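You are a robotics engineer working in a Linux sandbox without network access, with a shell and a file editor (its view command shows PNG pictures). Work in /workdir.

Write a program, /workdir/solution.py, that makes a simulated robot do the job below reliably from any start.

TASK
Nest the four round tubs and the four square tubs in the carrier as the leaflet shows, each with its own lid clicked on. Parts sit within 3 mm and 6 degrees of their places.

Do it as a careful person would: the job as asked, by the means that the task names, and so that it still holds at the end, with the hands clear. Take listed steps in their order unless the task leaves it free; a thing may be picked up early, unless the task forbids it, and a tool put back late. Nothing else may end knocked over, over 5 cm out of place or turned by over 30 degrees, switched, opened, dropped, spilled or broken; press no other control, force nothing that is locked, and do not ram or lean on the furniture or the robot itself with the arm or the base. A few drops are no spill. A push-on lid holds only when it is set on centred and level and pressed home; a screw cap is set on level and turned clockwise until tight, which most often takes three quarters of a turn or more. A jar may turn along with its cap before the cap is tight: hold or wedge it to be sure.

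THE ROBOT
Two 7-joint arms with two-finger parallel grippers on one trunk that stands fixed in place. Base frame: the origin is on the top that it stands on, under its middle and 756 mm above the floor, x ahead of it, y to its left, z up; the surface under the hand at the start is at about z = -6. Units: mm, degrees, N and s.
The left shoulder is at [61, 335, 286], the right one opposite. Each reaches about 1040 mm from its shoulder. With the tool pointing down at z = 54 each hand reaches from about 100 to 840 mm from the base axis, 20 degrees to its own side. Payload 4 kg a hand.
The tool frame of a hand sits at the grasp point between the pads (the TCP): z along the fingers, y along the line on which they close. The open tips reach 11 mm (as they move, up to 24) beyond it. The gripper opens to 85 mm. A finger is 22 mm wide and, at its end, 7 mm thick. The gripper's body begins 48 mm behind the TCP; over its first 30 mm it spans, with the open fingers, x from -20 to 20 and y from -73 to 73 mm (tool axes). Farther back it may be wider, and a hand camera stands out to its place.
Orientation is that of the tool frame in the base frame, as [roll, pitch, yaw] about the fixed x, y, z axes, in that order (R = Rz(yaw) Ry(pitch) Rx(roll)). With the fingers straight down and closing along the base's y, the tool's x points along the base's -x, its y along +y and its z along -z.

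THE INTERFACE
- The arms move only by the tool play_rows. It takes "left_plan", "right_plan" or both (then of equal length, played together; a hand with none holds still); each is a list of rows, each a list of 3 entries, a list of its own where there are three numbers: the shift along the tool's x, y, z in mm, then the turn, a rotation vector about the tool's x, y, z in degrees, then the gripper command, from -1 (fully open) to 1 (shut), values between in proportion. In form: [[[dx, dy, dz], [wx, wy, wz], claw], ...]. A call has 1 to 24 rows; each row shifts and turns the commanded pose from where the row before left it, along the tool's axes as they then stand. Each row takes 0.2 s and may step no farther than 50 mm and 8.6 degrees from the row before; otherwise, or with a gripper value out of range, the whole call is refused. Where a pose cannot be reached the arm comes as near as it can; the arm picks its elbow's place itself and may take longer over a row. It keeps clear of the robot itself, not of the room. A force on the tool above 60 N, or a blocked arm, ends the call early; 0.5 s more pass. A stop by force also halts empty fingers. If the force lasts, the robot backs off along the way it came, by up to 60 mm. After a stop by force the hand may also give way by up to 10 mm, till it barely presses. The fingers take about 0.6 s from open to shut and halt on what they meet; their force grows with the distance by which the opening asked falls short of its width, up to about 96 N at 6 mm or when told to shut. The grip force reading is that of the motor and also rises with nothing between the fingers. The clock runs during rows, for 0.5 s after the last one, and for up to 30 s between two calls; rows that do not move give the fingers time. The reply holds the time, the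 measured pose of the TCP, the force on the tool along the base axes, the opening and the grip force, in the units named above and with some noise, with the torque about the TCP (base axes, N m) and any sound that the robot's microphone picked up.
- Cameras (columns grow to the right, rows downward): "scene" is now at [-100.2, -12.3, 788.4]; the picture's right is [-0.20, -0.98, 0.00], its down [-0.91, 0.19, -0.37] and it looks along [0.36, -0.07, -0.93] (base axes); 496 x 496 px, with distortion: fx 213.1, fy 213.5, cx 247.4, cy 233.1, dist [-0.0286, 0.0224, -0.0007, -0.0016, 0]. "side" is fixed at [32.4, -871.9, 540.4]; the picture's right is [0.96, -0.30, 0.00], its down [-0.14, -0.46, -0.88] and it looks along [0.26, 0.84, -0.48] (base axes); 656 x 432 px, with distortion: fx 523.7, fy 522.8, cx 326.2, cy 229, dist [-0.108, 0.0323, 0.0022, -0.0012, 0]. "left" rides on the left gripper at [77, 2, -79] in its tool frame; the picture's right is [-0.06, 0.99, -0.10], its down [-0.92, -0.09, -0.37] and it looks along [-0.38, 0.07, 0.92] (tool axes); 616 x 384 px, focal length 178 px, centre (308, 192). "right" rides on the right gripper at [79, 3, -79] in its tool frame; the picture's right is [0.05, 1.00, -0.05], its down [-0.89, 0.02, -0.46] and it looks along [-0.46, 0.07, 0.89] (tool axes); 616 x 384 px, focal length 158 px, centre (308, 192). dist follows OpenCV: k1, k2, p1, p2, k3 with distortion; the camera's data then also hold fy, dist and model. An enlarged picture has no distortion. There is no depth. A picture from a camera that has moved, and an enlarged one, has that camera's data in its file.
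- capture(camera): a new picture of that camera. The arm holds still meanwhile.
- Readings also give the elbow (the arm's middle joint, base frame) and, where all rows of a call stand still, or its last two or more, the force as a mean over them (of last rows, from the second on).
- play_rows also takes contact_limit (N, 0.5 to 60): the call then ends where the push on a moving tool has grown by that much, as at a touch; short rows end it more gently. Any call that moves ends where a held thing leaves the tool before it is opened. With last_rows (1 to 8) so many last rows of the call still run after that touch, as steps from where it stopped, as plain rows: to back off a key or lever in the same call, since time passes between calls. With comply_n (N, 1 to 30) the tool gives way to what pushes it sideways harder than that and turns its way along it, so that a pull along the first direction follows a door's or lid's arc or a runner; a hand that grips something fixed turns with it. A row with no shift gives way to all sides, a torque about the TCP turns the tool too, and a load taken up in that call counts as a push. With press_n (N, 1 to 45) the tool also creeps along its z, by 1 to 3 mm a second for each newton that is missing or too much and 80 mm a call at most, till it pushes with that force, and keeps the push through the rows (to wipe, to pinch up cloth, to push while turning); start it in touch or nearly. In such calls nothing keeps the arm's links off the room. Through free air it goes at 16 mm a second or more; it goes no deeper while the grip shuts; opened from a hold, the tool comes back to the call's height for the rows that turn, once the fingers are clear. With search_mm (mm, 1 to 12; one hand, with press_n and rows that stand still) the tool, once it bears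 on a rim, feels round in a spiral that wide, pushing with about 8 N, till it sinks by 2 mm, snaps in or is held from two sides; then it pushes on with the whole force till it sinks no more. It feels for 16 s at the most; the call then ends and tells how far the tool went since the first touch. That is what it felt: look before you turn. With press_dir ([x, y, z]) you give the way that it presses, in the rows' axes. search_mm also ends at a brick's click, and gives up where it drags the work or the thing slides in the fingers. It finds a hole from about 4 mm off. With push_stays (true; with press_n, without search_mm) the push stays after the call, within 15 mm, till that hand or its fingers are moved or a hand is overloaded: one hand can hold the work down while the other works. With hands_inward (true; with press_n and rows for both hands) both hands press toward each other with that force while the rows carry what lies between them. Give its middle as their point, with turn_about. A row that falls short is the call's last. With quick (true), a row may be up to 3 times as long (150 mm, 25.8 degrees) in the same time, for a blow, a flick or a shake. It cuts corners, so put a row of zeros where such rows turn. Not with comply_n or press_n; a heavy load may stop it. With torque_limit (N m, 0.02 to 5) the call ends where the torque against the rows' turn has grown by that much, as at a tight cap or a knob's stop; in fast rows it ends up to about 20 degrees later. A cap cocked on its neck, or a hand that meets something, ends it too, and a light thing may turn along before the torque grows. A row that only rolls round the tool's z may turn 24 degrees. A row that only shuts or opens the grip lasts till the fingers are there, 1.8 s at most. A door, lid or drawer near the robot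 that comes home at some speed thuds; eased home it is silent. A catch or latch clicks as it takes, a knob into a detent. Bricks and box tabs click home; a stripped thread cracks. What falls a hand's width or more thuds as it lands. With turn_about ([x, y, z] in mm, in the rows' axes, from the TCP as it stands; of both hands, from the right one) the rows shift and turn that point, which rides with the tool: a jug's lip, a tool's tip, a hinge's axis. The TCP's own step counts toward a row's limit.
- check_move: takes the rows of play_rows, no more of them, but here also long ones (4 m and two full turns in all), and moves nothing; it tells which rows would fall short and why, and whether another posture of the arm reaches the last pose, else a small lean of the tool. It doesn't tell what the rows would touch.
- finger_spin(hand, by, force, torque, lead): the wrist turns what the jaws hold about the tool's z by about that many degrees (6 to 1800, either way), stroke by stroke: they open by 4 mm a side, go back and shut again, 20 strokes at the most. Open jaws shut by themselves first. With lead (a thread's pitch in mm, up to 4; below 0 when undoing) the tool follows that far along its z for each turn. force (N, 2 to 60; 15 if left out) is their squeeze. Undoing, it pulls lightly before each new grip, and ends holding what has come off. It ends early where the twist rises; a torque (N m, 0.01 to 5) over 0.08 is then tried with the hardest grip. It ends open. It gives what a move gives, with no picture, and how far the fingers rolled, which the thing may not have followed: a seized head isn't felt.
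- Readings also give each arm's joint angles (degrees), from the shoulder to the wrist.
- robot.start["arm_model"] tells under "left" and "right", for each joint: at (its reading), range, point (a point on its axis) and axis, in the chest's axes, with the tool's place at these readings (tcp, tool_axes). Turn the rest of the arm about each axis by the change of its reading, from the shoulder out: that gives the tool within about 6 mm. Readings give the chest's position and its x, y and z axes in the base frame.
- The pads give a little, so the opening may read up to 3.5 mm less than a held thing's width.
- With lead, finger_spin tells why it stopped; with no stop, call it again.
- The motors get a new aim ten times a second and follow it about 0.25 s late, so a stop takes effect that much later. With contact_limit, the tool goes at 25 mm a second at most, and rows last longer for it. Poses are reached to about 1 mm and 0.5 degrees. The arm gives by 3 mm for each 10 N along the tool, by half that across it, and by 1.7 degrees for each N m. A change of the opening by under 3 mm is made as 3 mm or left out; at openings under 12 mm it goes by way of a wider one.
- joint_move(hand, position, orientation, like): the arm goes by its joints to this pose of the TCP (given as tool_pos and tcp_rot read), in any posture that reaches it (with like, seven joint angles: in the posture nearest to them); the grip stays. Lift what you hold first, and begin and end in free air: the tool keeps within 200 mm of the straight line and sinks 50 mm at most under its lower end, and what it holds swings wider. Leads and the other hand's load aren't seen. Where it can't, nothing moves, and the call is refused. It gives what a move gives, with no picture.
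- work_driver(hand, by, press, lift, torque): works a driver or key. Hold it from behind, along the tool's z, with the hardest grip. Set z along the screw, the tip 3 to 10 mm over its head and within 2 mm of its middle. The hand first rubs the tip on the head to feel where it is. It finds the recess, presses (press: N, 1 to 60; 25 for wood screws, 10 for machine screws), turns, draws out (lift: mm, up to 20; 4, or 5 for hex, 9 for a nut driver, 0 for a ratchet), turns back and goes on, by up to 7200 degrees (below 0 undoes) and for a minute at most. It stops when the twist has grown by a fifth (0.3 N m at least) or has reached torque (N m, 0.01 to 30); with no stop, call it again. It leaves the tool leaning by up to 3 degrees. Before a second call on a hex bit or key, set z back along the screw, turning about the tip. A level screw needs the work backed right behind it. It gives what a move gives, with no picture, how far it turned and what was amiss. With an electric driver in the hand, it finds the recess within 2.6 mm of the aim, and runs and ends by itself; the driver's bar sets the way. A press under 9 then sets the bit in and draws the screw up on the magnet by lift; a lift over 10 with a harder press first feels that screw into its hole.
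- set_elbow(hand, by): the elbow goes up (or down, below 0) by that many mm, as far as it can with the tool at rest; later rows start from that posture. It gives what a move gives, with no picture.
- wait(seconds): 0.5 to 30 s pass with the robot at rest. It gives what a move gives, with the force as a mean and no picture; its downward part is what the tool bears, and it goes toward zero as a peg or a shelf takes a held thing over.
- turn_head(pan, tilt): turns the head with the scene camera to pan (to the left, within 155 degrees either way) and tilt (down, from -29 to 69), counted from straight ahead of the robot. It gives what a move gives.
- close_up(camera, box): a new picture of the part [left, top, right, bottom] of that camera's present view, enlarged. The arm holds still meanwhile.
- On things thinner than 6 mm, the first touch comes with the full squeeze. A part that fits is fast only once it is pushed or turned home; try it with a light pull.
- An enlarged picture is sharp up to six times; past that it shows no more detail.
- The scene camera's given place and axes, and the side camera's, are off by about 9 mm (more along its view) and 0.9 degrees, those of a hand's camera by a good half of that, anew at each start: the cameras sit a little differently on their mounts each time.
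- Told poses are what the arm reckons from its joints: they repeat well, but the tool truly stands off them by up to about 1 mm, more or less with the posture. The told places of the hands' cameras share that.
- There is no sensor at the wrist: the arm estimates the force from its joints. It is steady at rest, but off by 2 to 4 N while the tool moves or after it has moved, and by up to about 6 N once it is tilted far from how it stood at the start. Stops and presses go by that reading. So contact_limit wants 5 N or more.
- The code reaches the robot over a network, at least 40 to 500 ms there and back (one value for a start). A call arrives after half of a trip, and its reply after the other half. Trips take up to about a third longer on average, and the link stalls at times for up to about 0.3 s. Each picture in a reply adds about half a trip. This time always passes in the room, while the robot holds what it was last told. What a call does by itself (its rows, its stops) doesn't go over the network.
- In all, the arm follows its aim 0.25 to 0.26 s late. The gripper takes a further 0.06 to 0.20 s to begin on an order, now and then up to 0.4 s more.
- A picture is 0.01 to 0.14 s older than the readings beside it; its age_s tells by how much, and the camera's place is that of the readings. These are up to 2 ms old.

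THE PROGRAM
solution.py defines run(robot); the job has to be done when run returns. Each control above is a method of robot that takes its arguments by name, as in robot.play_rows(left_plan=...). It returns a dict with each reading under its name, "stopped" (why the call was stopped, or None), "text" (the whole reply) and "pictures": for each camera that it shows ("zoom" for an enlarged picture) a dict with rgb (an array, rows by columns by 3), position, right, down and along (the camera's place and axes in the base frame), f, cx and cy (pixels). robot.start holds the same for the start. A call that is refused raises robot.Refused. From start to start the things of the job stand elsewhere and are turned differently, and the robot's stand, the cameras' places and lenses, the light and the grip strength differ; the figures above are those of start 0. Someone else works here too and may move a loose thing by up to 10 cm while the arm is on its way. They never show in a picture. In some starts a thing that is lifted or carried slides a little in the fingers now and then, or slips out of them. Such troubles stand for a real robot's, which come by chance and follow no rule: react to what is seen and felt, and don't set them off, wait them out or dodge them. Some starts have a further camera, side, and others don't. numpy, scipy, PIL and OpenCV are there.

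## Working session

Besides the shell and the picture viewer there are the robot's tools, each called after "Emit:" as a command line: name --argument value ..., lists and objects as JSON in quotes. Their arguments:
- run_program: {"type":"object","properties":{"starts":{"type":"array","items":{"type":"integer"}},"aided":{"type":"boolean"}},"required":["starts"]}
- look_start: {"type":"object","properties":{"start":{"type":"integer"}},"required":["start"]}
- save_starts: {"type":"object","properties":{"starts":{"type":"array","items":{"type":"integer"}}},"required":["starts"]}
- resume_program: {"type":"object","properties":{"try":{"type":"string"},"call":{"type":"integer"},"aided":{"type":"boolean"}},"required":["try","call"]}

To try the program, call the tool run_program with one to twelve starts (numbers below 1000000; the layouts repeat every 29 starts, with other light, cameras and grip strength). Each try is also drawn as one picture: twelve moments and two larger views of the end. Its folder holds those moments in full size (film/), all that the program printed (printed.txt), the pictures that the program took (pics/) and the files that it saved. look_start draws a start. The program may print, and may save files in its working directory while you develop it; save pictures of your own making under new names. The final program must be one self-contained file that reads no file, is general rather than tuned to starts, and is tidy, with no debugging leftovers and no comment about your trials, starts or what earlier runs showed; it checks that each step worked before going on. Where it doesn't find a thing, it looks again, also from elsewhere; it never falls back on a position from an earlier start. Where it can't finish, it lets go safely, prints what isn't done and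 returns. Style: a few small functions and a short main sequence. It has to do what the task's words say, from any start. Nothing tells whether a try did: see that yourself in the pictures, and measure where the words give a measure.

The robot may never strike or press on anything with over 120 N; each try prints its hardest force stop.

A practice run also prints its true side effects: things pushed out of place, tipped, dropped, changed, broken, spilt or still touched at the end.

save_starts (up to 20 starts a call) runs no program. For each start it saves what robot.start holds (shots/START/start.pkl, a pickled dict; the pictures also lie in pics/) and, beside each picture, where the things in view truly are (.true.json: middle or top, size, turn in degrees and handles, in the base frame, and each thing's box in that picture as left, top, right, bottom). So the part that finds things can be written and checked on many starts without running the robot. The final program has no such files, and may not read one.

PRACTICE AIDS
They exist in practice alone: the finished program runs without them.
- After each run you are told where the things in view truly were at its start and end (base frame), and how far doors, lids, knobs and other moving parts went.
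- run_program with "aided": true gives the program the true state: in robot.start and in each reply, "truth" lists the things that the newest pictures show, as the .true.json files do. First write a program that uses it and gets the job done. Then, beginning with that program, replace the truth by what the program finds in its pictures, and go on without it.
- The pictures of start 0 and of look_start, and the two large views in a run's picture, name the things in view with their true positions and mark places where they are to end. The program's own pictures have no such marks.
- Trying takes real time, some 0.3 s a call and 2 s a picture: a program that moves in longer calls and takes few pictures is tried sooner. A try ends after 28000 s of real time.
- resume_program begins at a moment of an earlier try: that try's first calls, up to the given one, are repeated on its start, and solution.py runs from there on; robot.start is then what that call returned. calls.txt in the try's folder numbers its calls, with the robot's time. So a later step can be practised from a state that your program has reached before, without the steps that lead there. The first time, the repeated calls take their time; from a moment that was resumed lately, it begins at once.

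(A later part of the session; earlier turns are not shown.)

```bash
cd /workdir && cat sol/e_job.py; cat dev/build.sh dev/hook.py
```

```text
# ---------------------------------------------------------------- finding things

ALL_ROUND = range(0, 360, 15)
SEEN = 0.36  # the support from which a fit counts


class Lookout(Bench):
    """Keeps the things' poses up to date."""

    def find_carrier(self):
        """A rough pose of the carrier, from high up."""
        for bearing in (0, -35, 35):
            finds = []
            for arm in self.arms:
                self.go(arm, arm.rest(bearing))
                view = arm.look()
                guess = upright(300, arm.pose[1, 3] / 2, self.table, 0)
                pose, score = search_any_size(view, self.carrier, guess, 300, 4.0)
                sight = view.pose[:3, 3] - pose[:3, 3]
                finds.append((shift(*sight * (self.table - pose[2, 3]) / sight[2]) @ pose, score))
            self.carrier.pose, score = best_of(finds)
            if score > 0.52:
                return
        raise Trouble("the carrier is not to be seen")

    def views_of_carrier(self, arm):
        centre, views = self.carrier.top, []
        for swing, height, back in ((-90, 260, 30), (-90, 160, 60), (0, 160, 0), (0, 160, 100), (90, 160, 60), (90, 260, 30)):
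            headings = arm.bearing(centre) + swing + np.arange(-15, 16, 15)
            self.go(arm, self.vantage(arm, centre, self.table + height, headings, back)[0])
            views.append(arm.look(centre, 145))
        return views

    def touch_carrier(self):
        """Feels the height of the bridge between the wells."""
        height = self.carrier.top[2] + tip_beyond(0)
        options = [(*self.vantage(arm, self.carrier.top, height + 15, ALL_ROUND, back=0), arm) for arm in self.arms]
        pose, _, arm = min(options, key=lambda option: option[1])
        self.go(arm, shift(0, 0, 100) @ pose)
        self.see_carrier(arm)
        if apart(self.carrier.pose, pose) > 8:
            raise Trouble("the carrier has moved")
        arm.settle(pose)
        if not arm.lower(at_height(pose, height - 20), step=2.0):
            raise Trouble("the carrier is not to be felt")
        self.table = arm.pose[2, 3] - tip_beyond(0) - self.carrier.height * self.carrier.scale
        self.carrier.pose = at_height(self.carrier.pose, self.table)

    def calibrate_cameras(self):
        """Measures the cameras' mounts, the things' scale and the table's height on the carrier."""
        self.find_carrier()
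        views = {}
        for arm in self.arms:
            views[arm] = self.views_of_carrier(arm)
            arm.camera_error, support = calibrate(views[arm], self.carrier, (30, 30, 5, 0.01, 0.01, 5, 0.05))
            if support < SEEN:
                raise Trouble("the views of the carrier disagree")
        self.touch_carrier()
        scales = []
        for arm in self.arms:
            arm.camera_error, support = calibrate(views[arm], self.carrier, (5, 5, 0.1, 0.01, 0.01, 2, 0.02))
            scales.append(self.carrier.scale)
            note("cal", arm.camera_error, support, self.carrier.scale)
        for thing in [self.carrier] + self.parts:
            thing.scale = np.mean(scales)
        self.tray = self.table + 21

    def overviews(self, first):
        """Pictures from above of the whole work area, beginning near a point."""
        grid = [self.carrier.top + [x, y, 0] for y in (-380, -200, 0, 200, 380) for x in (-90, 90)]
        beyond = [self.carrier.top + [x, y, 0] for y in (-480, -290, 290, 480) for x in (-190, 0, 190)]
        for stations in (grid, beyond):
            while stations:
                first = stations.pop(np.linalg.norm(np.array(stations) - first, axis=1).argmin())
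                arm, pose = self.viewpoint(first, self.table + 270)
                if arm:
                    self.go(arm, pose)
                    yield arm.look(first + 30 * UP, 190), first

    def viewpoint(self, point, height):
        """The arm that best gets its camera above a point, and its pose there."""
        options = [(np.inf, None, None)]
        for arm in self.arms:
            pose, cost = self.vantage(arm, point, height, arm.bearing(point) + np.arange(-90, 91, 30), back=50)
            options.append((cost + np.linalg.norm(point - arm.shoulder) / 50, arm, pose))
        return min(options, key=lambda option: option[0])[1:]

    def survey(self):
        """Finds every part on the trays."""
        best = dict.fromkeys(self.parts, 0.0)
        for count, (view, station) in enumerate(self.overviews(self.arms[1].shoulder), 1):
            for part in self.parts:
                pose, support = find_loose(view, part, upright(*station[:2], self.tray, 0), 170, NEAR_ITS_HEIGHT)
                if support > best[part]:
                    part.pose, best[part] = pose, support
            if count >= 10 and min(best.values()) > SEEN + 0.08:
                break
        for part in self.parts:
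            note("survey", part, best[part])
        missing = [part.name for part in self.parts if best[part] < SEEN]
        if missing:
            raise Trouble("not to be seen: " + ", ".join(missing))
        self.tray = np.median([tub.pose[2, 3] for tub in self.tubs])
        self.mark_work_area()

    def see_carrier(self, arm):
        self.carrier.covered = (self.tubs[1] in self.nested) - (self.tubs[0] in self.nested)
        pose, support = find(arm.look(self.carrier.top, 135), self.carrier, self.carrier.pose, 20, swing=4)
        note("see", self.carrier, support, pose)
        if support < 0.25:
            raise Trouble("the carrier is not where it was")
        self.carrier.pose = pose

    def see_loose(self, arm, part):
        """Measures a part below the hand. Gives how far it is from where it was thought to be."""
        before, view = part.pose, arm.look(part.top, part.radius + 25)
        pose, support = find(view, part, before, 14, AT_ANY_HEIGHT)
        note("see", part, support, pose)
        if support < 0.3:
            raise Trouble("it is not where it was")
        part.pose = part.turned_like(pose, before)
        return apart(pose, before)

    def in_view(self, part):
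        """The nested parts that bear on a part's place, from the outside in."""
        things = [tub for tub in self.tubs[part.square::2] if tub.level <= part.level]
        if part in self.nested:
            things[-1] = part
        return [thing for thing in things if thing in self.nested]

    def see_nest(self, arm, part):
        """Measures what decides a part's place, and the part itself if it is there."""
        outer = self.tubs[part.square]
        if outer not in self.nested:
            return self.see_carrier(arm)
        view = arm.look(outer.top, outer.radius + 16)
        for thing in self.in_view(part):
            guess = at_height(outer.pose, self.place_of(thing)[2, 3])
            pose, support = find(view, thing, guess, 9, swing=20)
            free, free_support = refine(view, thing, pose, AT_ANY_HEIGHT)
            note("nest", thing, support, pose, free[2, 3] - pose[2, 3])
            if support < 0.3 or (thing.level == 0 and free[2, 3] > pose[2, 3] + 3):
                raise Trouble(f"the {thing.name} is not seen in its nest")
            thing.pose = pose

    def see_held(self, arm, part):
        """Measures how the part sits in the fingers. Gives whether it is there."""
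        expected = arm.pose @ arm.held
        view = arm.look(apply(expected, (part.height - 8) * UP), part.radius + 14)
        level = upright(*expected[:3, 3], yaw_of(expected))
        guesses = [expected] + [search(view, part, shift(0, 0, -sag) @ level, 10, 0.7, 15)[0] for sag in (0, 4)]
        pose, support = best_of(refine(view, part, guess, AT_ANY_HEIGHT) for guess in guesses)
        tilted, tilted_support = refine(view, part, pose, ANY_WAY, (4.0, 2.0, 1.2))
        note("held", part, support, pose, tilted_support, tilt_of(tilted), (pose - expected)[:3, 3])
        if tilted_support > support and tilt_of(tilted) > 1 + 0.4 * part.level:
            pose, support = tilted, tilted_support
        if support > 0.25:
            arm.held = inverse(arm.pose) @ pose
        return support > 0.25

    def seek_carrier(self):
        """Finds the carrier again, by itself or by the large parts in it, and with it all that is nested."""
        before = self.carrier.pose
        outermost = list({part.square: part for part in self.nested if part.level == 0}.values())
        for height in (270, 200, 330):
            arm, pose = self.viewpoint(self.carrier.top, self.table + height)
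            self.go(arm, pose)
            view = arm.look(self.carrier.top + 40 * UP, 210)
            if len(outermost) < 2:
                pose = search(view, self.carrier, before, 120, 3.0, 60)[0]
                pose, support = find(view, self.carrier, pose, 8, swing=4)
            else:
                finds = [find(view, part, part.pose, 120) for part in sorted(outermost, key=lambda part: part.square)]
                ends = np.array([found[0][:2, 3] for found in finds])
                x, y = ends[1] - ends[0]
                pose = upright(*ends.mean(0), self.table, np.degrees(np.arctan2(y, x)))
                support = min(found[1] for found in finds) * (abs(np.hypot(x, y) - 114 * self.carrier.scale) < 6)
            note("seek", self.carrier, support, pose)
            if support > 0.25:
                self.carrier.pose = pose
                for part in self.nested:
                    part.pose = pose @ inverse(before) @ part.pose
                return
        raise Trouble("the carrier is lost")

    def spot(self, view, part, point, radius):
        """The best fit of a loose part near a point: on a tray, on the table or in its nest."""
        finds = [find_loose(view, part, upright(*point[:2], height, 0), radius, NEAR_ITS_HEIGHT)
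                 for height in (self.tray, self.table)]
        return best_of(finds + [find_loose(view, part, self.place_of(part), 12, NEAR_ITS_HEIGHT)])

    def seek(self, part):
        """Finds a loose part again."""
        for view, station in self.overviews(part.top):
            part.pose, support = self.spot(view, part, station, 200)
            note("seek", part, support)
            if support > SEEN:
                arm, pose = self.viewpoint(part.top, self.cruise())
                self.go(arm, pose)
                part.pose, support = self.spot(arm.look(part.top, part.radius + 40), part, part.top, 30)
                note("seek2", part, support)
                if support > SEEN + 0.1:
                    return
        raise Trouble("it is lost")


# ---------------------------------------------------------------- handling things

ATTEMPTS = 5
CENTRED, ALIGNED = 1.4, 2.5  # how far a part may be off its place, and turned


class Job(Lookout):
    def grasp(self, arm, part, heading, lean=0.0):
        """From above the part, takes hold of it."""
        grip = part.grip(part.pose, heading, lean)
        arm.settle(shift(0, 0, part.bite_at(lean) + 8) @ grip)
        arm.lower_freely(at_height(grip, max(grip[2, 3], self.deepest(part, grip))))
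        arm.jaws(part.holding)
        if isinstance(part, Lid) and not 12 < arm.width < 19:
            raise Trouble("the knob is not between the fingers")
        arm.held = inverse(arm.pose) @ part.pose
        arm.held[1, 3] = 0.0

    def let_go(self, arm, part):
        arm.jaws(part.loose)
        part.pose, arm.held = arm.pose @ arm.held, None
        arm.lift(20)

    def deepest(self, part, tool):
        """The lowest TCP height at which the fingers' links clear the large tub's rim."""
        outer = self.tubs[part.square]
        if part is outer or outer not in self.nested or apart(outer.pose, tool) > 20:
            return -np.inf
        opening = max(part.holding, part.loose)
        room = outer.room(FINGER_LINK, part.diagonal) - opening / 2
        return outer.top[2] + tip_beyond(opening) - np.interp(room, *LINK_PROFILE)

    def pick_up(self, part, move):
        arm, turn_in_hand = move.arm, move.take_heading - yaw_of(part.pose)
        arm.jaws(part.loose)
        self.go(arm, shift(0, 0, HOVER) @ part.grip(part.pose, move.take_heading, move.lean))
        self.see_loose(arm, part)
        for _ in range(3):
            arm.settle(shift(0, 0, 25) @ part.grip(part.pose, yaw_of(part.pose) + turn_in_hand, move.lean), within=2.0)
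            if self.see_loose(arm, part) < 2:
                break
        self.grasp(arm, part, yaw_of(part.pose) + turn_in_hand, move.lean)
        arm.lift(25)
        if not self.see_held(arm, part):
            raise Trouble("it did not come along")

    def goal_for(self, arm, part, pose):
        """Where the tool is when the part that it holds is at a pose."""
        return part.turned_like(pose, arm.pose @ arm.held) @ inverse(arm.held)

    def set_down(self, arm, part, goal):
        """From above its goal, lowers the part until it stands."""
        lowest = self.deepest(part, goal)
        arm.lower_freely(at_height(goal, max(goal[2, 3] + (9 if isinstance(part, Lid) else 3), lowest)))
        if isinstance(part, Lid):
            arm.lower(shift(0, 0, -3) @ goal, step=2.0)
        elif lowest < goal[2, 3] + 3:
            arm.lower(at_height(goal, max(goal[2, 3] - 0.5, lowest)), step=2.0)

    def put_aside(self, arm, part, spot, heading, lean):
        self.go(arm, shift(0, 0, HOVER) @ part.grip(spot, heading, lean), part)
        if not self.see_held(arm, part):
            raise Trouble("it has left the fingers")
        self.set_down(arm, part, self.goal_for(arm, part, spot))
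        self.let_go(arm, part)

    def peer(self, arm, part, heading, lean=0.0):
        """Brings the camera above the part's nest and measures it."""
        load = part if arm.held is not None else None
        self.go(arm, self.vantage(arm, self.place_of(part)[:3, 3], self.cruise(load), [heading], lean=lean)[0], load)
        self.see_nest(arm, part)

    def put_in(self, arm, part, heading, lean):
        self.peer(arm, part, heading, lean)
        if not self.see_held(arm, part):
            raise Trouble("it has left the fingers")
        place, outer = self.place_of(part), self.tubs[part.square]
        goal = self.goal_for(arm, part, place)
        mouth = self.carrier.top[2] if part is outer else outer.top[2]
        clicks = arm.clicks
        self.go(arm, shift(0, 0, mouth + 8 - place[2, 3]) @ goal, part)
        arm.settle(shift(0, 0, mouth + 4 - place[2, 3]) @ goal)
        self.set_down(arm, part, goal)
        if isinstance(part, Lid):
            self.press_home(arm, goal, clicks)
        self.let_go(arm, part)
        self.nested.append(part)

    @staticmethod
    def press_home(arm, goal, clicks):
        """Presses harder and harder until the lid clicks."""
        note("touch", arm.pose[:3, 3] - goal[:3, 3])
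        for force in (10, 15, 21, 28, 36, 45):
            if arm.clicks == clicks:
                arm.play([np.eye(4)] * 4, press_n=force)
                note("press", force, arm.pose[:3, 3] - goal[:3, 3])
        if arm.clicks == clicks:
            raise Trouble("it does not click")

    def is_centred(self, part):
        error = inverse(part.turned_like(self.place_of(part), part.pose)) @ part.pose
        note("error", part.name, error[:2, 3], yaw_of(error))
        return np.linalg.norm(error[:2, 3]) < CENTRED and abs(yaw_of(error)) < ALIGNED

    def shift_over(self, arm, part, lean):
        """Lifts a nested part by a hair and sets it down in the middle."""
        heading = self.best_heading(arm, part, part.pose, lean, in_nest=True)[1]
        arm.jaws(part.loose)
        self.go(arm, shift(0, 0, 100 - part.rise - part.height) @ part.grip(part.pose, heading, lean))
        self.grasp(arm, part, heading, lean)
        goal = self.goal_for(arm, part, self.place_of(part))
        arm.lift(2.5)
        arm.settle(shift(0, 0, 2.5) @ goal, within=0.4)
        arm.lower(goal, step=2.0)
        self.let_go(arm, part)

    def centre(self, part, move):
        """Looks at the nest with the part in it, and corrects what sits off."""
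        for _ in range(4):
            self.peer(move.arm, part, move.put_heading, move.lean)
            astray = [thing for thing in self.in_view(part)
                      if (thing.level > 0 or part is self.tubs[part.square]) and not self.is_centred(thing)
                      and thing is not self.tubs[6]]
            if not astray:
                return
            self.shift_over(move.arm, astray[0], move.lean)

    def carry(self, part):
        """Carries a part to its nest or, where one arm can't do that, to a spot on the way."""
        move = self.plan(part)
        if move is None:
            raise Trouble("no hand gets it to its place")
        note("move", part.name, move.cost, move.arm.name, move.lean, move.take_heading, move.put_heading, move.spot is not None)
        self.make_room(move.arm, [part.pose, self.place_of(part) if move.spot is None else move.spot])
        self.pick_up(part, move)
        if move.spot is None:
            self.put_in(move.arm, part, move.put_heading, move.lean)
            self.centre(part, move)
        else:
            self.put_aside(move.arm, part, move.spot, move.put_heading, move.lean)

    def empty_hand(self, part):
        """Puts the part back on a tray if it is still in the fingers."""
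        arm = self.busy
        if arm.held is not None:
            arm.line(arm.within_reach(at_height(arm.pose, self.cruise(part))), step=20.0)
            if self.see_held(arm, part):
                lean = np.degrees(np.arcsin(arm.held[0, 2]))
                options = [(*self.best_heading(arm, part, spot, lean), spot) for spot in self.free_spots(part)]
                _, heading, spot = min(options, key=lambda option: option[0] + apart(option[2], arm.pose) / 100)
                self.put_aside(arm, part, spot, heading, lean)
            arm.held = None

    def fit(self, part):
        """Gets a part into its nest. After a mishap it takes stock and begins anew."""
        for attempt in range(ATTEMPTS):
            try:
                if attempt:
                    self.empty_hand(part)
                    self.seek_carrier()
                    self.seek(part)
                while part not in self.nested:
                    self.carry(part)
                return
            except Trouble as trouble:
                print(f"{part.name}: {trouble}")
                note("TROUBLE", part.name, trouble)
        raise Trouble(f"the {part.name} does not go into its nest")

    def next_part(self):
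        """The leaflet's steps take a round and a square part each; of the two, the easier one goes first."""
        first = len(self.nested) // 2 * 2
        pair = [part for part in self.parts[first:first + 2] if part not in self.nested]
        return min(pair, key=lambda part: getattr(self.plan(part), "cost", np.inf))

    def clear_hands(self):
        for arm in self.arms:
            arm.line(arm.within_reach(at_height(arm.pose, max(arm.pose[2, 3], self.table + 260))))


def run(robot):
    job = Job(robot)
    try:
        for arm in job.arms:
            arm.jaws(0)
        job.calibrate_cameras()
        job.survey()
        while len(job.nested) < len(job.parts):
            job.fit(job.next_part())
    except (Trouble, robot.Refused) as trouble:
        print(f"Stopped: {trouble}. Not done:", ", ".join(part.name for part in job.parts if part not in job.nested))
    job.clear_hands()
#!/bin/sh
# dev build: with recorder and notes. "final": without.
cd /workdir
if [ "$1" = final ]; then cat sol/*.py | grep -v '^ *note(' > solution.py; else cat sol/*.py dev/hook.py > solution.py; fi
python3 -m py_compile solution.py && wc -l solution.py

# ================= development recorder (never part of the final program)
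import pickle as _pickle, time as _time, traceback as _tb, sys as _sys
class _Rec:
    def __init__(s,robot):
        s._r=robot; s.start=robot.start; s.Refused=robot.Refused; s.shots=[]; s.last=dict(robot.start); s.truth={t['name']:t for t in robot.start.get('truth',[])}; s.n=0; s.log=open('moves.txt','w')
    def __getattr__(s,name):
        f=getattr(s._r,name)
        def call(**k):
            r=f(**k); s.n+=1
            st=[]; fr=_sys._getframe(1); part=None
            while fr and fr.f_code.co_name!='run':
                st.append(fr.f_code.co_name)
                if part is None and hasattr(fr.f_locals.get('part'),'name'): part=fr.f_locals['part'].name
                fr=fr.f_back
            if 'truth' in r: s.truth.update({t['name']:t for t in r['truth']})
            if 'time_s' in r:
                s.last=r
                h=k.get('hand') or ('left' if 'left_plan' in k else 'right')
                extra=[l for l in r['text'].split('\n') if not l.startswith(('left_','right_','chest','head','time','left joints','right joints'))]
                extra=[e.replace("the force on the tool changed by as much as was asked; the commanded pose now lies on the row's line, as far along as the tool got",'CONTACT') for e in extra]
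                t=s.truth.get(part)
                line=f"{s.n} {r['time_s']} {h[0]} {'<'.join(x for x in st if x not in('play','follow'))[:50]} {r[h+'_tool_pos']} {r[h+'_tcp_rot']} F{r[h+'_wrist_force']} w{r[h+'_gripper_width']} ez{r[h+'_elbow'][2]:.0f} q7 {r[h+'_joint angles'][6]:.0f} {(t['centre'],t['yaw'],t['tilt']) if t else ''} {extra or ''}".replace(', ',',').replace('.0,',',')
                print(line,file=s.log,flush=True)
                if any('CONTACT' not in e and e!='heard: snap' and 'mean' not in e and 'stops so far' not in e for e in extra): print('!',line)
            for key,p in r.get('pictures',{}).items():
                q={a:b for a,b in p.items() if a!='rgb'}; q['png']=cv2.imencode('.png',p['rgb'])[1]; h=k.get('camera'); q['hand']=h; q['call']=s.n; q['stack']=st; q['part']=part
                if h in('left','right'): q['tp']=s.last[h+'_tool_pos']; q['trot']=s.last[h+'_tcp_rot']; q['width']=s.last[h+'_gripper_width']
                q['truth']=dict(s.truth); q['error']=getattr(_sys._getframe(1).f_locals.get('self'),'camera_error',np.zeros(6)).copy()
                s.shots.append(q)
            return r
        return call
def note(*a):
    out=[]; th=None; pose=None
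    for x in a:
        if isinstance(x,Thing): th=x; pose=x.pose; out.append(x.name)
        elif isinstance(x,np.ndarray) and x.shape==(4,4): pose=x
        elif isinstance(x,np.ndarray): out.append(str(np.round(x,1).tolist()).replace(' ',''))
        elif isinstance(x,(float,np.floating)): out.append('%.2f'%x)
        else: out.append(str(x))
    if th is not None and pose is not None:
        t=_R.truth.get('tub carrier' if th.name=='carrier' else th.name); c=apply(pose,UP*th.height*th.scale/2)
        out.append('at'+str(np.round(c,1).tolist()).replace(' ',''))
        if t: out.append('ERR'+str(np.round(c-t['centre'],1).tolist()).replace(' ','')+(' a%.1f'%wrap(yaw_of(pose)-t['yaw'],th.period) if th.period else '')+(' TILT%s'%t['tilt'] if t['tilt'] else ''))
    line=f'{_R.n} '+' '.join(out); print('#',line,file=_R.log,flush=True)
_run=run
def run(robot):
    global _R
    _R=_Rec(robot); t0=_time.time(); c0=_time.process_time()
    try: _run(_R)
    except Exception: print(_tb.format_exc()); raise
    finally:
        if _R.truth:
            T=_R.truth; c=T['tub carrier']; P=upright(*c['centre'][:2],c['foot_top_z'][0],c['yaw']); sc=c['size'][0]/228; out=[]
            for sq in (0,1):
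                for th in [x for lv in range(4) for x in (Tub(lv,sq),Lid(Tub(lv,sq)))]:
                    t=T.get(th.name)
                    if t:
                        e=apply(inverse(P),t['centre'])-np.array([57 if sq else -57,0,4.8+th.rise+th.height/2])*sc; a=wrap(t['yaw']-c['yaw'],90)*sq
                        out.append('%.1f'%np.hypot(*e[:2])+('z%.0f'%e[2] if abs(e[2])>1.4 else '')+('a%.0f'%a if abs(a)>2 else ''))
            print('END',' '.join(out))
        _pickle.dump(_R.shots,open('shots.pkl','wb')); print('real %.0f cpu %.0f pics %d'%(_time.time()-t0,_time.process_time()-c0,len(_R.shots)))
```

```bash
cd /workdir && for r in runs/011_start*; do echo $r; grep -h "# .* held" $r/moves.txt | awk '{print}' | cut -c1-110 | head -14; done | head -90; cat dev/lib0.py | head -60
```

```text
runs/011_start0
# 102 held large round tub 0.49 0.49 0.62 [0.2,0.7,0.9] at[221.8,-279.9,82.2] ERR[0.8,0.1,0.2]
# 106 held large round tub 0.47 0.47 0.66 [-0.3,-0.1,-0.4] at[248.9,23.0,175.0] ERR[-0.1,1.0,-0.0]
# 134 held large square tub 0.53 0.54 0.47 [-0.7,0.3,0.5] at[234.0,135.6,81.3] ERR[0.0,-0.4,-0.7] a-0.3
# 138 held large square tub 0.57 0.57 0.84 [0.5,0.3,0.1] at[343.8,-170.8,175.2] ERR[-0.2,0.2,0.2] a0.3
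# 168 held medium round tub 0.54 0.53 0.64 [-0.9,0.1,0.6] at[311.6,-264.9,72.5] ERR[0.6,1.1,0.5]
# 172 held medium round tub 0.49 0.50 1.09 [0.4,-0.8,0.2] at[247.4,22.1,160.1] ERR[0.4,0.1,1.1]
# 204 held medium square tub 0.56 0.57 0.35 [0.3,0.6,0.6] at[338.8,134.3,73.5] ERR[-0.2,0.3,0.5] a-0.4
# 208 held medium square tub 0.53 0.52 1.29 [0.1,-0.1,0.2] at[318.1,-64.9,159.4] ERR[0.1,1.1,0.4] a0.5
# 240 held small square tub 0.40 0.48 2.17 [4.0,-0.3,-6.7] at[431.0,116.1,54.7] ERR[5.0,0.1,16.7] a-0.5
# 244 held small square tub 0.14 0.14 2.24 [5.3,-7.5,-6.4] at[370.9,-36.9,125.0] ERR[-55.1,-152.9,87.0] a12.9
# 246 held small square tub 0.14 0.18 4.60 [2.6,-8.1,1.1] at[368.0,-37.4,132.6] ERR[-58.0,-153.4,94.6] a13.5
# 271 held small square tub 0.13 0.14 1.86 [-2.0,-2.3,3.4] at[423.8,115.1,65.5] ERR[-100.2,-82.9,38.5] a-42.0 
# 273 held small square tub 0.14 0.14 0.55 [-5.2,-0.7,0.8] at[420.5,116.6,148.2] ERR[-103.5,-81.4,121.2] a-42.
runs/011_start1
# 83 held large round tub 0.40 0.44 1.06 [-0.8,-0.4,-1.3] at[192.0,-10.4,81.2] ERR[-0.0,-0.4,-1.8]
# 87 held large round tub 0.48 0.47 0.89 [-0.0,0.1,0.0] at[287.4,67.9,180.7] ERR[0.4,0.9,-1.3] TILT1
# 113 held large square tub 0.46 0.48 0.90 [-0.1,-0.2,0.5] at[268.9,472.1,83.4] ERR[-0.1,0.1,-0.6] a-0.2
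# 117 held large square tub 0.58 0.60 1.04 [0.3,-0.6,0.2] at[248.7,253.3,182.3] ERR[-0.3,-0.7,0.3] a-0.3 TILT1
# 149 held medium round tub 0.49 0.50 0.96 [-0.2,0.4,1.1] at[292.0,8.9,74.5] ERR[1.0,0.9,0.5] TILT1
# 153 held medium round tub 0.46 0.45 1.05 [-0.1,-0.5,0.4] at[286.9,67.0,165.5] ERR[0.9,0.0,0.5] TILT1
# 184 held medium square tub 0.53 0.54 0.70 [-0.2,-0.0,0.4] at[375.8,467.8,72.3] ERR[-0.2,-1.2,-0.7] a-0.0
# 188 held medium square tub 0.45 0.50 1.60 [1.6,-0.7,1.8] at[247.7,253.5,168.1] ERR[0.7,-0.5,1.1] a0.7 TILT1
# 221 held small round tub 0.50 0.51 0.73 [0.3,0.6,1.0] at[394.5,17.0,63.1] ERR[-0.5,0.0,0.1]
# 225 held small round tub 0.43 0.42 1.34 [0.3,-0.4,0.6] at[286.3,201.7,152.6] ERR[0.3,-0.3,0.6]
# 275 held small square tub 0.38 0.41 4.00 [-8.9,8.2,-5.4] at[474.5,484.8,57.8] ERR[-0.5,3.8,19.8] a0.2
# 280 held small square tub 0.12 0.13 4.10 [-9.4,6.7,-6.1] at[270.8,316.1,138.7] ERR[-204.2,-164.9,100.7] a-42
# 282 held small square tub 0.11 0.14 4.83 [-8.9,8.1,-3.1] at[271.0,317.5,143.3] ERR[-204.0,-163.5,105.3] a-39
# 306 held small square tub 0.67 0.66 1.14 [-0.0,-0.5,-0.0] at[473.8,481.3,61.4] ERR[-0.2,-0.7,-0.6] a0.5
runs/011_start13
# 79 held large square tub 0.58 0.57 0.54 [0.7,-0.5,1.1] at[391.9,-307.6,81.8] ERR[0.9,-0.6,-0.2] a0.3
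# 83 held large square tub 0.45 0.52 1.17 [0.6,0.2,-0.1] at[315.0,-89.8,165.1] ERR[1.0,-0.8,0.1] a-0.2
# 107 held large round tub 0.48 0.54 1.92 [0.4,-0.8,0.7] at[437.8,130.4,82.7] ERR[1.8,-0.6,0.7] TILT1
# 111 held large round tub 0.47 0.47 1.54 [0.3,0.9,0.5] at[228.0,-138.6,165.0] ERR[0.0,-0.6,0.0] TILT1
# 142 held medium square tub 0.57 0.57 0.67 [0.0,-1.3,0.3] at[289.9,-256.2,71.6] ERR[-0.1,-1.2,-0.4] a0.6
# 146 held medium square tub 0.51 0.50 1.27 [0.2,0.2,0.7] at[316.2,-90.6,150.6] ERR[0.2,-1.6,-0.4] a-0.1
# 168 held medium round tub 0.60 0.60 0.62 [0.0,-0.6,0.7] at[352.6,159.3,73.3] ERR[0.6,0.3,0.3]
# 172 held medium round tub 0.35 0.36 2.47 [0.7,0.5,0.9] at[223.3,-43.5,151.5] ERR[0.3,-0.5,1.5] TILT1
# 237 held small round tub 0.56 0.55 1.24 [-0.0,0.5,1.0] at[287.2,159.0,61.7] ERR[2.2,-1.0,-0.3] TILT1
# 241 held small round tub 0.43 0.41 0.68 [0.3,-1.2,0.0] at[211.1,-102.7,137.5] ERR[1.1,-1.7,0.5] TILT1
# 270 held small square tub 0.67 0.67 0.50 [-0.9,-0.2,-2.1] at[180.2,-267.7,58.4] ERR[-0.8,-0.7,-0.6] a-0.9
# 274 held small square tub 0.60 0.59 0.55 [0.2,-0.2,0.0] at[342.7,-35.0,134.8] ERR[0.7,0.0,-0.2] a-0.0
# 305 held tiny square tub 0.54 0.54 1.46 [-0.1,-0.9,-0.3] at[280.2,-505.1,52.7] ERR[-0.8,-1.1,-0.3] a-0.5
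# 309 held tiny square tub 0.52 0.53 0.36 [0.3,-0.6,0.2] at[335.7,-146.0,127.4] ERR[0.7,-1.0,-0.6] a0.7
runs/011_start2
# 93 held large square tub 0.51 0.49 1.12 [0.3,0.8,0.3] at[425.1,42.4,85.6] ERR[-0.9,0.4,0.6] a-0.0
# 97 held large square tub 0.49 0.53 1.48 [0.1,-0.7,0.1] at[314.7,164.4,179.9] ERR[-1.3,-0.6,-0.1] a0.1
# 149 held large round tub 0.54 0.54 0.50 [-0.2,-0.9,0.1] at[354.0,520.3,87.5] ERR[-1.0,-0.7,1.5]
# 153 held large round tub 0.50 0.50 0.69 [0.6,-0.2,0.7] at[423.8,42.5,111.9] ERR[-1.2,-0.5,1.9]
# 173 held large round tub 0.53 0.53 0.35 [-0.5,-0.4,-0.2] at[423.9,41.6,86.9] ERR[-1.1,-0.4,-0.1]
# 177 held large round tub 0.45 0.45 1.11 [-0.0,0.5,-0.2] at[264.8,205.4,178.8] ERR[-1.2,-0.6,-0.2]
# 208 held medium square tub 0.58 0.60 0.89 [-0.5,-0.3,0.6] at[303.6,15.5,76.6] ERR[-1.4,-0.5,0.6] a-0.3
# 212 held medium square tub 0.53 0.53 0.59 [0.8,-0.5,0.4] at[267.3,263.0,165.3] ERR[-0.7,0.0,0.3] a-0.6
# 239 held medium round tub 0.54 0.53 0.29 [-0.4,0.5,0.8] at[226.4,484.9,78.2] ERR[0.4,-1.1,1.2]
# 243 held medium round tub 0.55 0.53 0.76 [-0.7,-0.8,-0.5] at[306.5,14.9,101.8] ERR[-1.5,-1.1,0.8] TILT1
# 279 held medium round tub 0.51 0.51 0.70 [-1.2,-0.5,-0.4] at[331.8,27.3,75.8] ERR[-1.2,-0.7,-0.2]
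# 283 held medium round tub 0.45 0.45 1.41 [0.4,0.1,0.9] at[280.4,217.7,164.4] ERR[-0.6,-0.3,0.4] TILT1
# 354 held small square tub 0.56 0.55 0.21 [-0.3,-0.8,0.2] at[197.0,2.4,67.2] ERR[-1.0,-0.6,0.2] a0.0
# 358 held small square tub 0.15 0.14 2.24 [0.3,-0.3,-1.3] at[269.6,204.7,150.9] ERR[-3.4,43.7,127.9] a-20.1 T
runs/011_start20
runs/011_start9
# 79 held large round tub 0.47 0.47 1.17 [-0.6,-0.6,1.0] at[420.9,275.2,77.6] ERR[-0.1,1.2,-0.4]
# 83 held large round tub 0.43 0.45 1.14 [-0.8,0.4,-0.4] at[264.9,10.3,167.1] ERR[-1.1,1.3,0.1] TILT1
# 113 held large square tub 0.55 0.53 0.86 [-0.1,0.5,0.5] at[453.5,-141.2,76.5] ERR[-0.5,0.8,-0.5] a-0.4
# 117 held large square tub 0.44 0.44 1.07 [0.0,0.9,0.5] at[216.6,-83.8,166.7] ERR[-1.4,1.2,-0.3] a-0.6 TILT1
# 147 held medium round tub 0.51 0.51 0.38 [-0.8,0.5,1.3] at[334.0,239.9,68.0] ERR[-1.0,0.9,0.0]
# 151 held medium round tub 0.47 0.45 0.87 [0.5,-0.5,-1.3] at[265.6,12.0,151.5] ERR[-0.4,-0.0,-0.5]
# 177 held medium square tub 0.58 0.59 0.55 [-0.4,0.3,0.3] at[349.4,-168.3,67.4] ERR[-0.6,0.7,-0.6] a-0.1
# 181 held medium square tub 0.46 0.44 1.37 [0.4,0.6,-0.7] at[218.7,-89.0,150.9] ERR[-0.3,0.0,-1.1] a0.5
# 210 held small square tub 0.60 0.61 0.64 [0.1,0.4,-0.3] at[235.8,-197.4,56.6] ERR[0.8,0.6,-0.4] a0.4
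# 214 held small square tub 0.16 0.17 3.09 [9.1,2.4,-5.0] at[235.3,56.4,132.5] ERR[-40.7,168.4,106.5] a-8.1 TI
# 216 held small square tub 0.17 0.16 3.24 [9.0,3.0,-5.1] at[235.2,56.9,132.3] ERR[-40.8,168.9,106.3] a-7.3 TI
import numpy as np, cv2, time, pickle
from scipy.spatial.transform import Rotation as Rot
def down(yaw):
    return Rot.from_euler('z',yaw,degrees=True).as_matrix()@np.diag([-1.,1,-1])
class Arm:
    def __init__(s,robot,name):
        s.robot,s.name=robot,name; s.read(robot.start); s.claw=-1. if s.width>80 else 1.
    def read(s,r):
        n=s.name; s.r=r
        s.p=np.array(r[n+'_tool_pos'],float); s.R=Rot.from_euler('xyz',r[n+'_tcp_rot'],degrees=True).as_matrix()
        s.width=r[n+'_gripper_width']; s.F=np.array(r[n+'_wrist_force']); s.q=np.array(r[n+'_joint angles'])
    def play(s,rows,**k):
        r=s.robot.play_rows(**{s.name+'_plan':rows},**k); s.read(r)
        if r['stopped']: print('STOP',r['stopped'])
        return r
    def rows(s,p,R,step=40,ang=8):
        w=Rot.from_matrix(s.R.T@R).as_rotvec(); d=np.array(p,float)-s.p
        n=int(max(1,np.ceil(np.linalg.norm(d)/step),np.ceil(np.degrees(np.linalg.norm(w))/ang)))
        out=[];Rc=s.R
        for i in range(n):
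            out.append([(Rc.T@d/n).tolist(),np.degrees(w/n).tolist(),s.claw]); Rc=Rc@Rot.from_rotvec(w/n).as_matrix()
        return out
    def move(s,p,R=None,step=40,**k):
        rows=s.rows(p,s.R if R is None else R,step)
        for i in range(0,len(rows),24):
            r=s.play(rows[i:i+24],**k)
            if r['stopped']: break
        return r
    def grip(s,w):
        s.claw=float(np.clip(1-2*w/85,-1,1)); return s.play([[[0,0,0],[0,0,0],s.claw]])
    def shot(s,box=None):
        r=s.robot.capture(camera=s.name) if box is None else s.robot.close_up(camera=s.name,box=[int(b) for b in box])
        pic=dict(list(r['pictures'].values())[0]); pic['truth']=r.get('truth')
        pic=dict(pic); pic['tp']=s.p.copy(); pic['tR']=s.R.copy(); pic['width']=s.width; pic['q']=s.q.copy(); pic['hand']=s.name
        SHOTS.append(pic); return pic
    def log(s,t=''):
        r=s.r; n=s.name
        print(t,r['time_s'],s.p,r[n+'_tcp_rot'],'F',s.F,'T',r[n+'_wrist_torque'],'w',s.width,r[n+'_gripper_force'],[l for l in r['text'].split('\n') if not l.startswith(('left_','right_','chest','head','time','left joints','right joints'))])
    def zoom_on(s,P,rad):
        st=s.robot.start
        c=CAM[s.name]
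        X=c['R'].T@(s.R.T@(np.array(P,float)-s.p)-c['t'])
        u=308+c['f']*X[0]/X[2]; v=192+c['f']*X[1]/X[2]; h=min(192,max(32,c['f']*rad/X[2])); w=h*616/384
        u=np.clip(u,w,616-w); v=np.clip(v,h,384-h)
        return s.shot([u-w,v-h,u+w,v+h])
SHOTS=[];CAM={}
def setup(robot):
    A={n:Arm(robot,n) for n in('left','right')}
    for n,a in A.items():
        p=robot.start['pictures'].get(n) or robot.capture(camera=n)['pictures'][n]
        CAM[n]=dict(R=a.R.T@np.array([p['right'],p['down'],p['along']]).T,t=a.R.T@(p['position']-a.p),f=p['f'])
    return A['left'],A['right']
def dump(): pickle.dump(SHOTS,open('shots.pkl','wb'))
def tip(w):
    return 11+np.sqrt(57.5**2-(37-(85-w)/2)**2)-44
def side_zoom(robot,P,rad,cam='side'):
    p=robot.start['pictures'][cam]; d=np.array(P,float)-p['position']; z=d@p['along']
    u=p['cx']+p['f']*(d@p['right'])/z; v=p['cy']+p['f']*(d@p['down'])/z; h=p['f']*rad/z; H,W=p['rgb'].shape[:2]; w=h*W/H
    u=np.clip(u,w,W-w); v=np.clip(v,h,H-h)
    return robot.close_up(camera=cam,box=[int(u-w),int(v-h),int(u+w),int(v+h)])
```

```bash
cd /workdir && grep -h "jaws<grasp" runs/011_start{0,9,13}/moves.txt | cut -c1-200; python3 dev/log.py 011_start0 262 272 2>/dev/null | cut -c1-260; cat dev/log.py dev/pics.py
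```

```text
100 166.1 l jaws<grasp<pick_up<carry<fit [221.1,-280.1,104.7] [179.9,-0.2,-74.9] F[0.5,-1.6,2.1] w59.1 ez534 q7 -2 ([221,-280,57.0],-105,0) 
132 212.0 r jaws<grasp<pick_up<carry<fit [234.2,135.3,103.9] [179.9,0,94.7] F[0.1,0.7,-0.6] w60.1 ez583 q7 56 ([234,136,57.0],5,0) 
166 252.0 l jaws<grasp<pick_up<carry<fit [311.9,-264.8,90.6] [-179.7,-0.3,-60.1] F[-0.7,0.2,0.1] w43.2 ez515 q7 -10 ([311,-265,47.0],97,0) 
202 290.5 l jaws<grasp<pick_up<carry<fit [339.1,133.6,90.4] [179.9,0,5.5] F[0.2,1.2,0.7] w43.9 ez668 q7 -34 ([340,133,47.0],-174,0) 
238 326.6 l jaws<grasp<pick_up<carry<fit [427.3,115.7,74.5] [179.9,0.1,0.7] F[-0.4,0.3,1.7] w35.6 ez634 q7 -24 ([427,115,38.0],-44,0) 
269 362.7 l jaws<grasp<pick_up<carry<fit [424.7,117.1,72.6] [-179.9,0.1,0.4] F[0,-0.9,0.2] w18.5 ez634 q7 -24 ([523,194,28.0],-158,37) ['heard: thud','stops so far: 1,the hardest at 60 N','stopped in 
77 160.3 r jaws<grasp<pick_up<carry<fit [420.5,274.2,97.3] [-179.9,0,60.2] F[0.9,-1,-1.2] w55.9 ez425 q7 12 ([421,274,53.0],-174,0) 
111 202.6 r jaws<grasp<pick_up<carry<fit [452.7,-141.7,97.0] [179.9,0.3,22.0] F[0.3,-0.2,-0.8] w56.7 ez602 q7 34 ([454,-142,53.0],-68,0) 
145 247.3 r jaws<grasp<pick_up<carry<fit [334.6,240.3,83.4] [179.7,-0.1,60.3] F[-0.3,0.3,-0.2] w40.3 ez498 q7 16 ([335,240,43.0],166,0) 
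175 288.7 r jaws<grasp<pick_up<carry<fit [349.8,-169,83.8] [-179.7,0,8.4] F[0.9,-0.5,1.6] w41.6 ez635 q7 26 ([350,-169,43.0],98,0) 
208 340.3 l jaws<grasp<pick_up<carry<fit [235.2,-199.4,70.2] [-179.8,-0.1,-107.7] F[0.9,-3.5,2.8] w34.1 ez555 q7 17 ([235,-199,34.0],27,0) 
77 172.2 r jaws<grasp<pick_up<carry<fit [391.5,-307.1,101.5] [-179.9,-0.1,45.2] F[0.4,1.5,1.2] w54.0 ez634 q7 -2 ([391,-307,57.0],135,0) 
105 219.0 r jaws<grasp<pick_up<carry<fit [437.4,131.3,101.6] [-180,0,44.7] F[2,1.5,0.0] w52.8 ez530 q7 -26 ([436,132,57.0],-175,1) 
140 267.7 r jaws<grasp<pick_up<carry<fit [289.7,-255.2,88.1] [-179.8,-0.1,-6.1] F[0.6,0,-1.4] w39.6 ez683 q7 -49 ([290,-255,48.0],84,0) 
166 310.7 l jaws<grasp<pick_up<carry<fit [353.3,159,89.0] [-179.7,-0.2,-30.0] F[0.4,-1.2,2.1] w37.7 ez667 q7 11 ([353,159,48.0],-66,0) 
195 352.9 l jaws<grasp<shift_over<centre<carry<fit [287.6,-88,73.5] [-179.9,-0.1,-19.1] F[-0.2,-1.9,1.1] w37.7 ez613 q7 -34 ([288,-87,33.0],-69,0) 
235 419.5 r jaws<grasp<pick_up<carry<fit [287.4,159.5,73.5] [-179.9,0,60.3] F[0.8,0.8,1.8] w22.8 ez538 q7 -35 ([286,160,39.0],139,1) 
268 480.1 l jaws<grasp<pick_up<carry<fit [180.7,-268,75.7] [179.8,0,31.8] F[0.1,-3.9,4.0] w31.2 ez538 q7 -114 ([180,-268,39.0],-13,0) 
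303 536.8 r jaws<grasp<pick_up<carry<fit [280.9,-503.9,56.8] [-179.9,-0.2,8.7] F[1.9,1.7,3.7] w9.7 ez665 q7 59 ([281,-504,29.0],-36,0) 
337 589.5 r jaws<grasp<pick_up<carry<fit [165.4,-463.5,53.6] [179.6,18,-15.0] F[0.7,1.5,-0.5] w3.6 ez656 q7 24 ([162,-463,30.0],-73,0) 
363 633.1 l jaws<grasp<pick_up<carry<fit [289.2,-253.9,56.4] [179.6,-0.2,-66.3] F[-0.9,-1.9,2.1] w4.1 ez494 q7 -20 ([289,-254,30.0],-34,0) 
392 680.0 l jaws<grasp<pick_up<carry<fit [367.7,383.3,53.8] [-179.9,0.1,-45.1] F[-0.3,-3.6,1.5] w14.8 ez646 q7 20 ([368,383,27.0],165,0) 
604 1121.4 l jaws<grasp<pick_up<carry<fit [271.3,365.7,54.4] [179.9,6,36.5] F[-0.7,-2.2,0.8] w14.8 ez657 q7 -60 ([270,365,27.0],127,0) 
628 1166.1 r jaws<grasp<pick_up<carry<fit [356.2,157.6,54.2] [-180,-0.1,90.5] F[0,0.3,-0.1] w14.8 ez552 q7 44 ([356,158,27.0],91,0) 
662 1225.1 r jaws<grasp<pick_up<carry<fit [290.4,-255.4,53.5] [179.8,0.2,-6.2] F[-1.3,-0.5,0.3] w14.8 ez652 q7 -81 ([290,-255,27.0],-6,0) 
262 l settle<grasp [425.4,116.1,90.7] [179.8,0.2,0.4] F[0.4,-0.2,0.1] w24.1 ([426,116,38.0],-44,0)
263 l settle<grasp [425.3,117.2,90.6] [-179.7,0,0.9] F[-0.1,-1.7,-0.3] w24.1 ([426,116,38.0],-44,0)
264 l lower<lower_freely [424.7,116.3,73.0] [179.8,-0.2,0.4] F[-0.7,-0.8,0.4] w24.1 ([426,116,38.0],-44,0)
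265 l settle<lower_freely [424.8,118.5,73.2] [-179.8,0,0.8] F[-0.7,-0.5,-0.1] w24.1 ([426,116,38.0],-44,0)
266 l settle<lower_freely [425.4,115.8,72.6] [-179.8,0,0.8] F[-0.8,0,0.0] w24.1 ([426,116,38.0],-44,0)
267 l settle<lower_freely [425.8,117.1,73.5] [179.7,0.1,0.3] F[-0.7,-0.4,0.2] w24.1 ([426,116,38.0],-44,0)
268 l settle<lower_freely [425,117.9,72.3] [-179.9,0,0.7] F[-0.7,-1,0.7] w24.1 ([426,116,38.0],-44,0)
269 l jaws<grasp [424.7,117.1,72.6] [-179.9,0.1,0.4] F[0,-0.9,0.2] w18.5 ([523,194,28.0],-158,37) ['heard: thud',
270 l lift<pick_up [425.2,117.4,97.8] [180,0.1,0.5] F[-0.6,-1.4,-1.1] w36.4 ([524,198,27.0],-168,37)
# 271 held small square tub 0.13 0.14 1.86 [-2.0,-2.3,3.4] at[423.8,115.1,65.5] ERR[-100.2,-82.9,38.5] a-42.0 TILT37
# 271 TROUBLE small square tub it did not come along
272 l empty_hand [425.1,117.3,183.1] [180,0.1,0.4] F[-1,-0.2,-1.9] w36.4 ([524,198,27.0],-168,37)
import sys,re
run,a,b=sys.argv[1],int(sys.argv[2]),int(sys.argv[3]); only=len(sys.argv)>4
for l in open(f'/workdir/runs/{run}/moves.txt'):
    n=int(l.lstrip('# ').split()[0])
    if a<=n<=b and (l[0]=='#' or not only):
        if l[0]!='#':
            w=l.split(' ',4); st=[x for x in w[3].split('<') if x not in('line','go','carry','fit')][:2]; l=' '.join([w[0],w[2],'<'.join(st),re.sub(r' ez\d+ q7 \S+|\[?.stops so far[^\]]*\]','',w[4])])
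        print(l.rstrip()[:210])
import sys; sys.path.insert(0,'/workdir/dev')
from common import *
# pics.py cols scale run:call,call ...
ims=[]
for a in sys.argv[3:]:
    run,cs=a.split(':'); S=pickle.load(open(f'/workdir/runs/{run}/shots.pkl','rb'))
    for c in cs.split(','):
        q=min(S,key=lambda q:abs(q['call']-int(c))); im=cv2.imdecode(q['png'],1); im=np.clip(im*min(2,130/im.mean()),0,255).astype(np.uint8)
        im=cv2.resize(im,None,fx=float(sys.argv[2]),fy=float(sys.argv[2]),interpolation=cv2.INTER_AREA); cv2.putText(im,f"{run[9:]}:{q['call']}",(4,16),0,.55,(255,0,0),2); ims.append(im)
save('a.png',mosaic(ims,int(sys.argv[1])))
```

```bash
cd /workdir && cat dev/load.py dev/offline.py dev/common.py dev/rep.py; ls; ls runs
```

```text
import sys,glob; sys.path.insert(0,'/workdir/dev')
from common import *
for _f in sorted(glob.glob('/workdir/sol/*.py')): exec(compile(open(_f).read(),_f,'exec'))
np.set_printoptions(precision=2,suppress=True,linewidth=200)
def make(name,scale=1):
    if 'carrier' in name: t=Carrier()
    else:
        a,b,c=name.split(); t=Tub(SIZES.index(a),b=='square'); t=t if c=='tub' else Lid(t)
    t.scale=scale; return t
def tpose(t,th): return upright(*t['centre'][:2],(t['centre'][2]+sum(t['foot_top_z']))/3-th.height*th.scale/2,t['yaw'])
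def draw(v,th,pose,sc=1.5,sight=True,gain=1.3):
    im=cv2.resize(np.clip(v.rgb*gain,0,255).astype(np.uint8),None,fx=sc,fy=sc,interpolation=cv2.INTER_CUBIC)
    s=Sighting(v,th,pose,1.5)
    for p,q,w in zip(v.project(apply(pose,s.points*th.scale)),s.pixels,s.weights):
        if abs(p).max()<5000:
            cv2.circle(im,tuple((p*sc).astype(int)),1 if sc>1 else 0,(255,0,0),-1)
            if w>.1 and sight: cv2.circle(im,tuple((q*sc).astype(int)),0,(0,255,0),-1)
    return im
def geofit(ALL,keys,its=3):
  for it in range(its):
    SS=[Sighting(v,C,C.pose,1.5) for v,C in ALL]
    def f(x):
        G.update(zip(keys,x)); out=[]
        for s in SS:
            s.points=np.concatenate([c.points for c in s.thing.contours_from(s.view,s.thing.pose,120)]); out.append(s.misfit(s.thing.pose,.3))
        return np.concatenate(out)
    r=least_squares(f,[G[k] for k in keys]); f(r.x); print(keys,r.x,np.mean([s.support(s.thing.pose) for s in SS]))
def true_scale(T):
    ss=np.arange(.88,1.12,.0002); ok=np.zeros(len(ss))
    for n,t in T.items():
        if not n.endswith(('tub','lid','carrier')): continue
        th=make(n); nom=[228,114,24] if 'carrier' in n else [2*th.half,2*th.half,th.height]
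        if 'lid' in n: continue
        for a,b in zip(nom,t['size']): ok+=abs(a*ss-b)<=.501
    return ss[ok==ok.max()].mean()
def hovers(starts=(0,2,5,6,10,13,24)):
    cal=pickle.load(open('/tmp/cal.pkl','rb')); out=[]
    for st in starts:
        S=shots(f'009_start{st}')[2:]; T=S[0]['truth']; s=true_scale(truth(st)); cy=T['tub carrier']['centre'][1]
        for i,h in enumerate(('left','right')):
            Q=[q for q in S if q['hand']==h][10:]
            N=[n for n,t in T.items() if 'carrier' not in n and (t['centre'][1]>cy)==(i==0)]
            zs=np.mean([tpose(T[n],make(n,s))[2,3] for n in N])
            for q,n in zip(Q,N):
                th=make(n,s); th.true=th.pose=at_height(tpose(T[n],th),zs); th.st=st; th.h=h; out.append((View(q,cal[st,h][0]),th))
    return out
exec(open('/workdir/dev/load.py').read())
import time
class Fake:
    def __init__(s,n): s.start=start(n)
    def capture(s,camera): return s.start
def bench_for(n):
    B=Bench(Fake(n)); T=truth(n); s=true_scale(T)
    for t in B.parts+[B.carrier]:
        t.scale=s; k='tub carrier' if t is B.carrier else t.name
        if k in T: t.pose=tpose(T[k],t)
    B.table=B.carrier.pose[2,3]; B.mark_work_area(); return B
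if __name__=='__main__':
  for n in (map(int,sys.argv[1:]) if sys.argv[1:] else range(29)):
    B=bench_for(n); out=[]; t0=time.time()
    for k in range(0,16,2):
        pair=[p for p in B.parts[k:k+2] if p.pose is not None]
        for p in sorted(pair,key=lambda p:getattr(B.plan(p),'cost',1e9)):
            w=''
            for i in range(3):
                m=B.plan(p)
                if m is None: w+='NONE'; break
                w+=m.arm.name[0]+(f'{m.lean:+d}' if m.lean else '')+(f'({m.cost:.0f})' if m.cost>8 and m.spot is None else '')
                if i==0: B.vacated.append(p.pose)
                if m.spot is None: break
                p.pose=m.spot; w+='>'
            out.append(w)
        for p in B.parts[k:k+2]: p.pose=B.place_of(p); B.nested.append(p)
    print(n,' '.join(out),'t%.0f'%(time.time()-t0))
import pickle, json, glob, numpy as np, cv2
def start(s): return pickle.load(open(f'/workdir/shots/{s}/start.pkl','rb'))
def truth(s):
    T={}
    for f in glob.glob(f'/workdir/shots/{s}/pics/*.true.json'):
        for t in json.load(open(f))['things']: T[t['name']]=t
    return T
def save(name,rgb): cv2.imwrite('/workdir/view/'+name, cv2.cvtColor(np.ascontiguousarray(rgb),cv2.COLOR_RGB2BGR))
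def mosaic(ims,cols):
    h=max(i.shape[0] for i in ims); w=max(i.shape[1] for i in ims)
    rows=(len(ims)+cols-1)//cols
    M=np.zeros((rows*h,cols*w,3),np.uint8)
    for k,i in enumerate(ims):
        M[(k//cols)*h:(k//cols)*h+i.shape[0],(k%cols)*w:(k%cols)*w+i.shape[1]]=i
    return M
def proj(pic,P):
    d=np.asarray(P,float)-pic['position']; z=d@pic['along']
    return np.stack([pic['cx']+pic['f']*(d@pic['right'])/z, pic['cy']+pic['f']*(d@pic['down'])/z],-1)
def ortho(pic,c,z,yaw,hw,hh,res):
    u,v=np.meshgrid(np.arange(-hw,hw,1/res),np.arange(-hh,hh,1/res))
    a=np.radians(yaw)
    P=np.stack([c[0]+u*np.cos(a)+v*np.sin(a),c[1]+u*np.sin(a)-v*np.cos(a),u*0+z],-1)
    m=proj(pic,P).astype(np.float32)
    return cv2.remap(pic['rgb'],m[...,0]-.5,m[...,1]-.5,cv2.INTER_CUBIC)
def shots(run):
    S=pickle.load(open(f'/workdir/runs/{run}/shots.pkl','rb'))
    for q in S:
        if 'png' in q: q['rgb']=cv2.imdecode(q.pop('png'),1)
    return S
def rep(path,*pairs):
    p='/workdir/sol/'+path; s=open(p).read()
    for a,b in zip(pairs[::2],pairs[1::2]):
        assert s.count(a)==1,(s.count(a),a); s=s.replace(a,b)
    open(p,'w').write(s)
def cut(path,a,b,new):
    p='/workdir/sol/'+path; s=open(p).read(); assert s.count(a)==1,(s.count(a),a)
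    i=s.index(a); j=s.index(b,i+len(a)) if b else len(s)
    open(p,'w').write(s[:i]+new+s[j:])
__pycache__
dev
pics
runs
shots
sol
solution.py
start0
view
003_start6
004_start9
005_start9
006_start9
007_start9
008_start9
009_start0
009_start10
009_start13
009_start2
009_start20
009_start24
009_start5
009_start6
010_start0
010_start1
010_start13
010_start2
010_start20
010_start9
011_start0
011_start1
011_start13
011_start2
011_start20
011_start9
```

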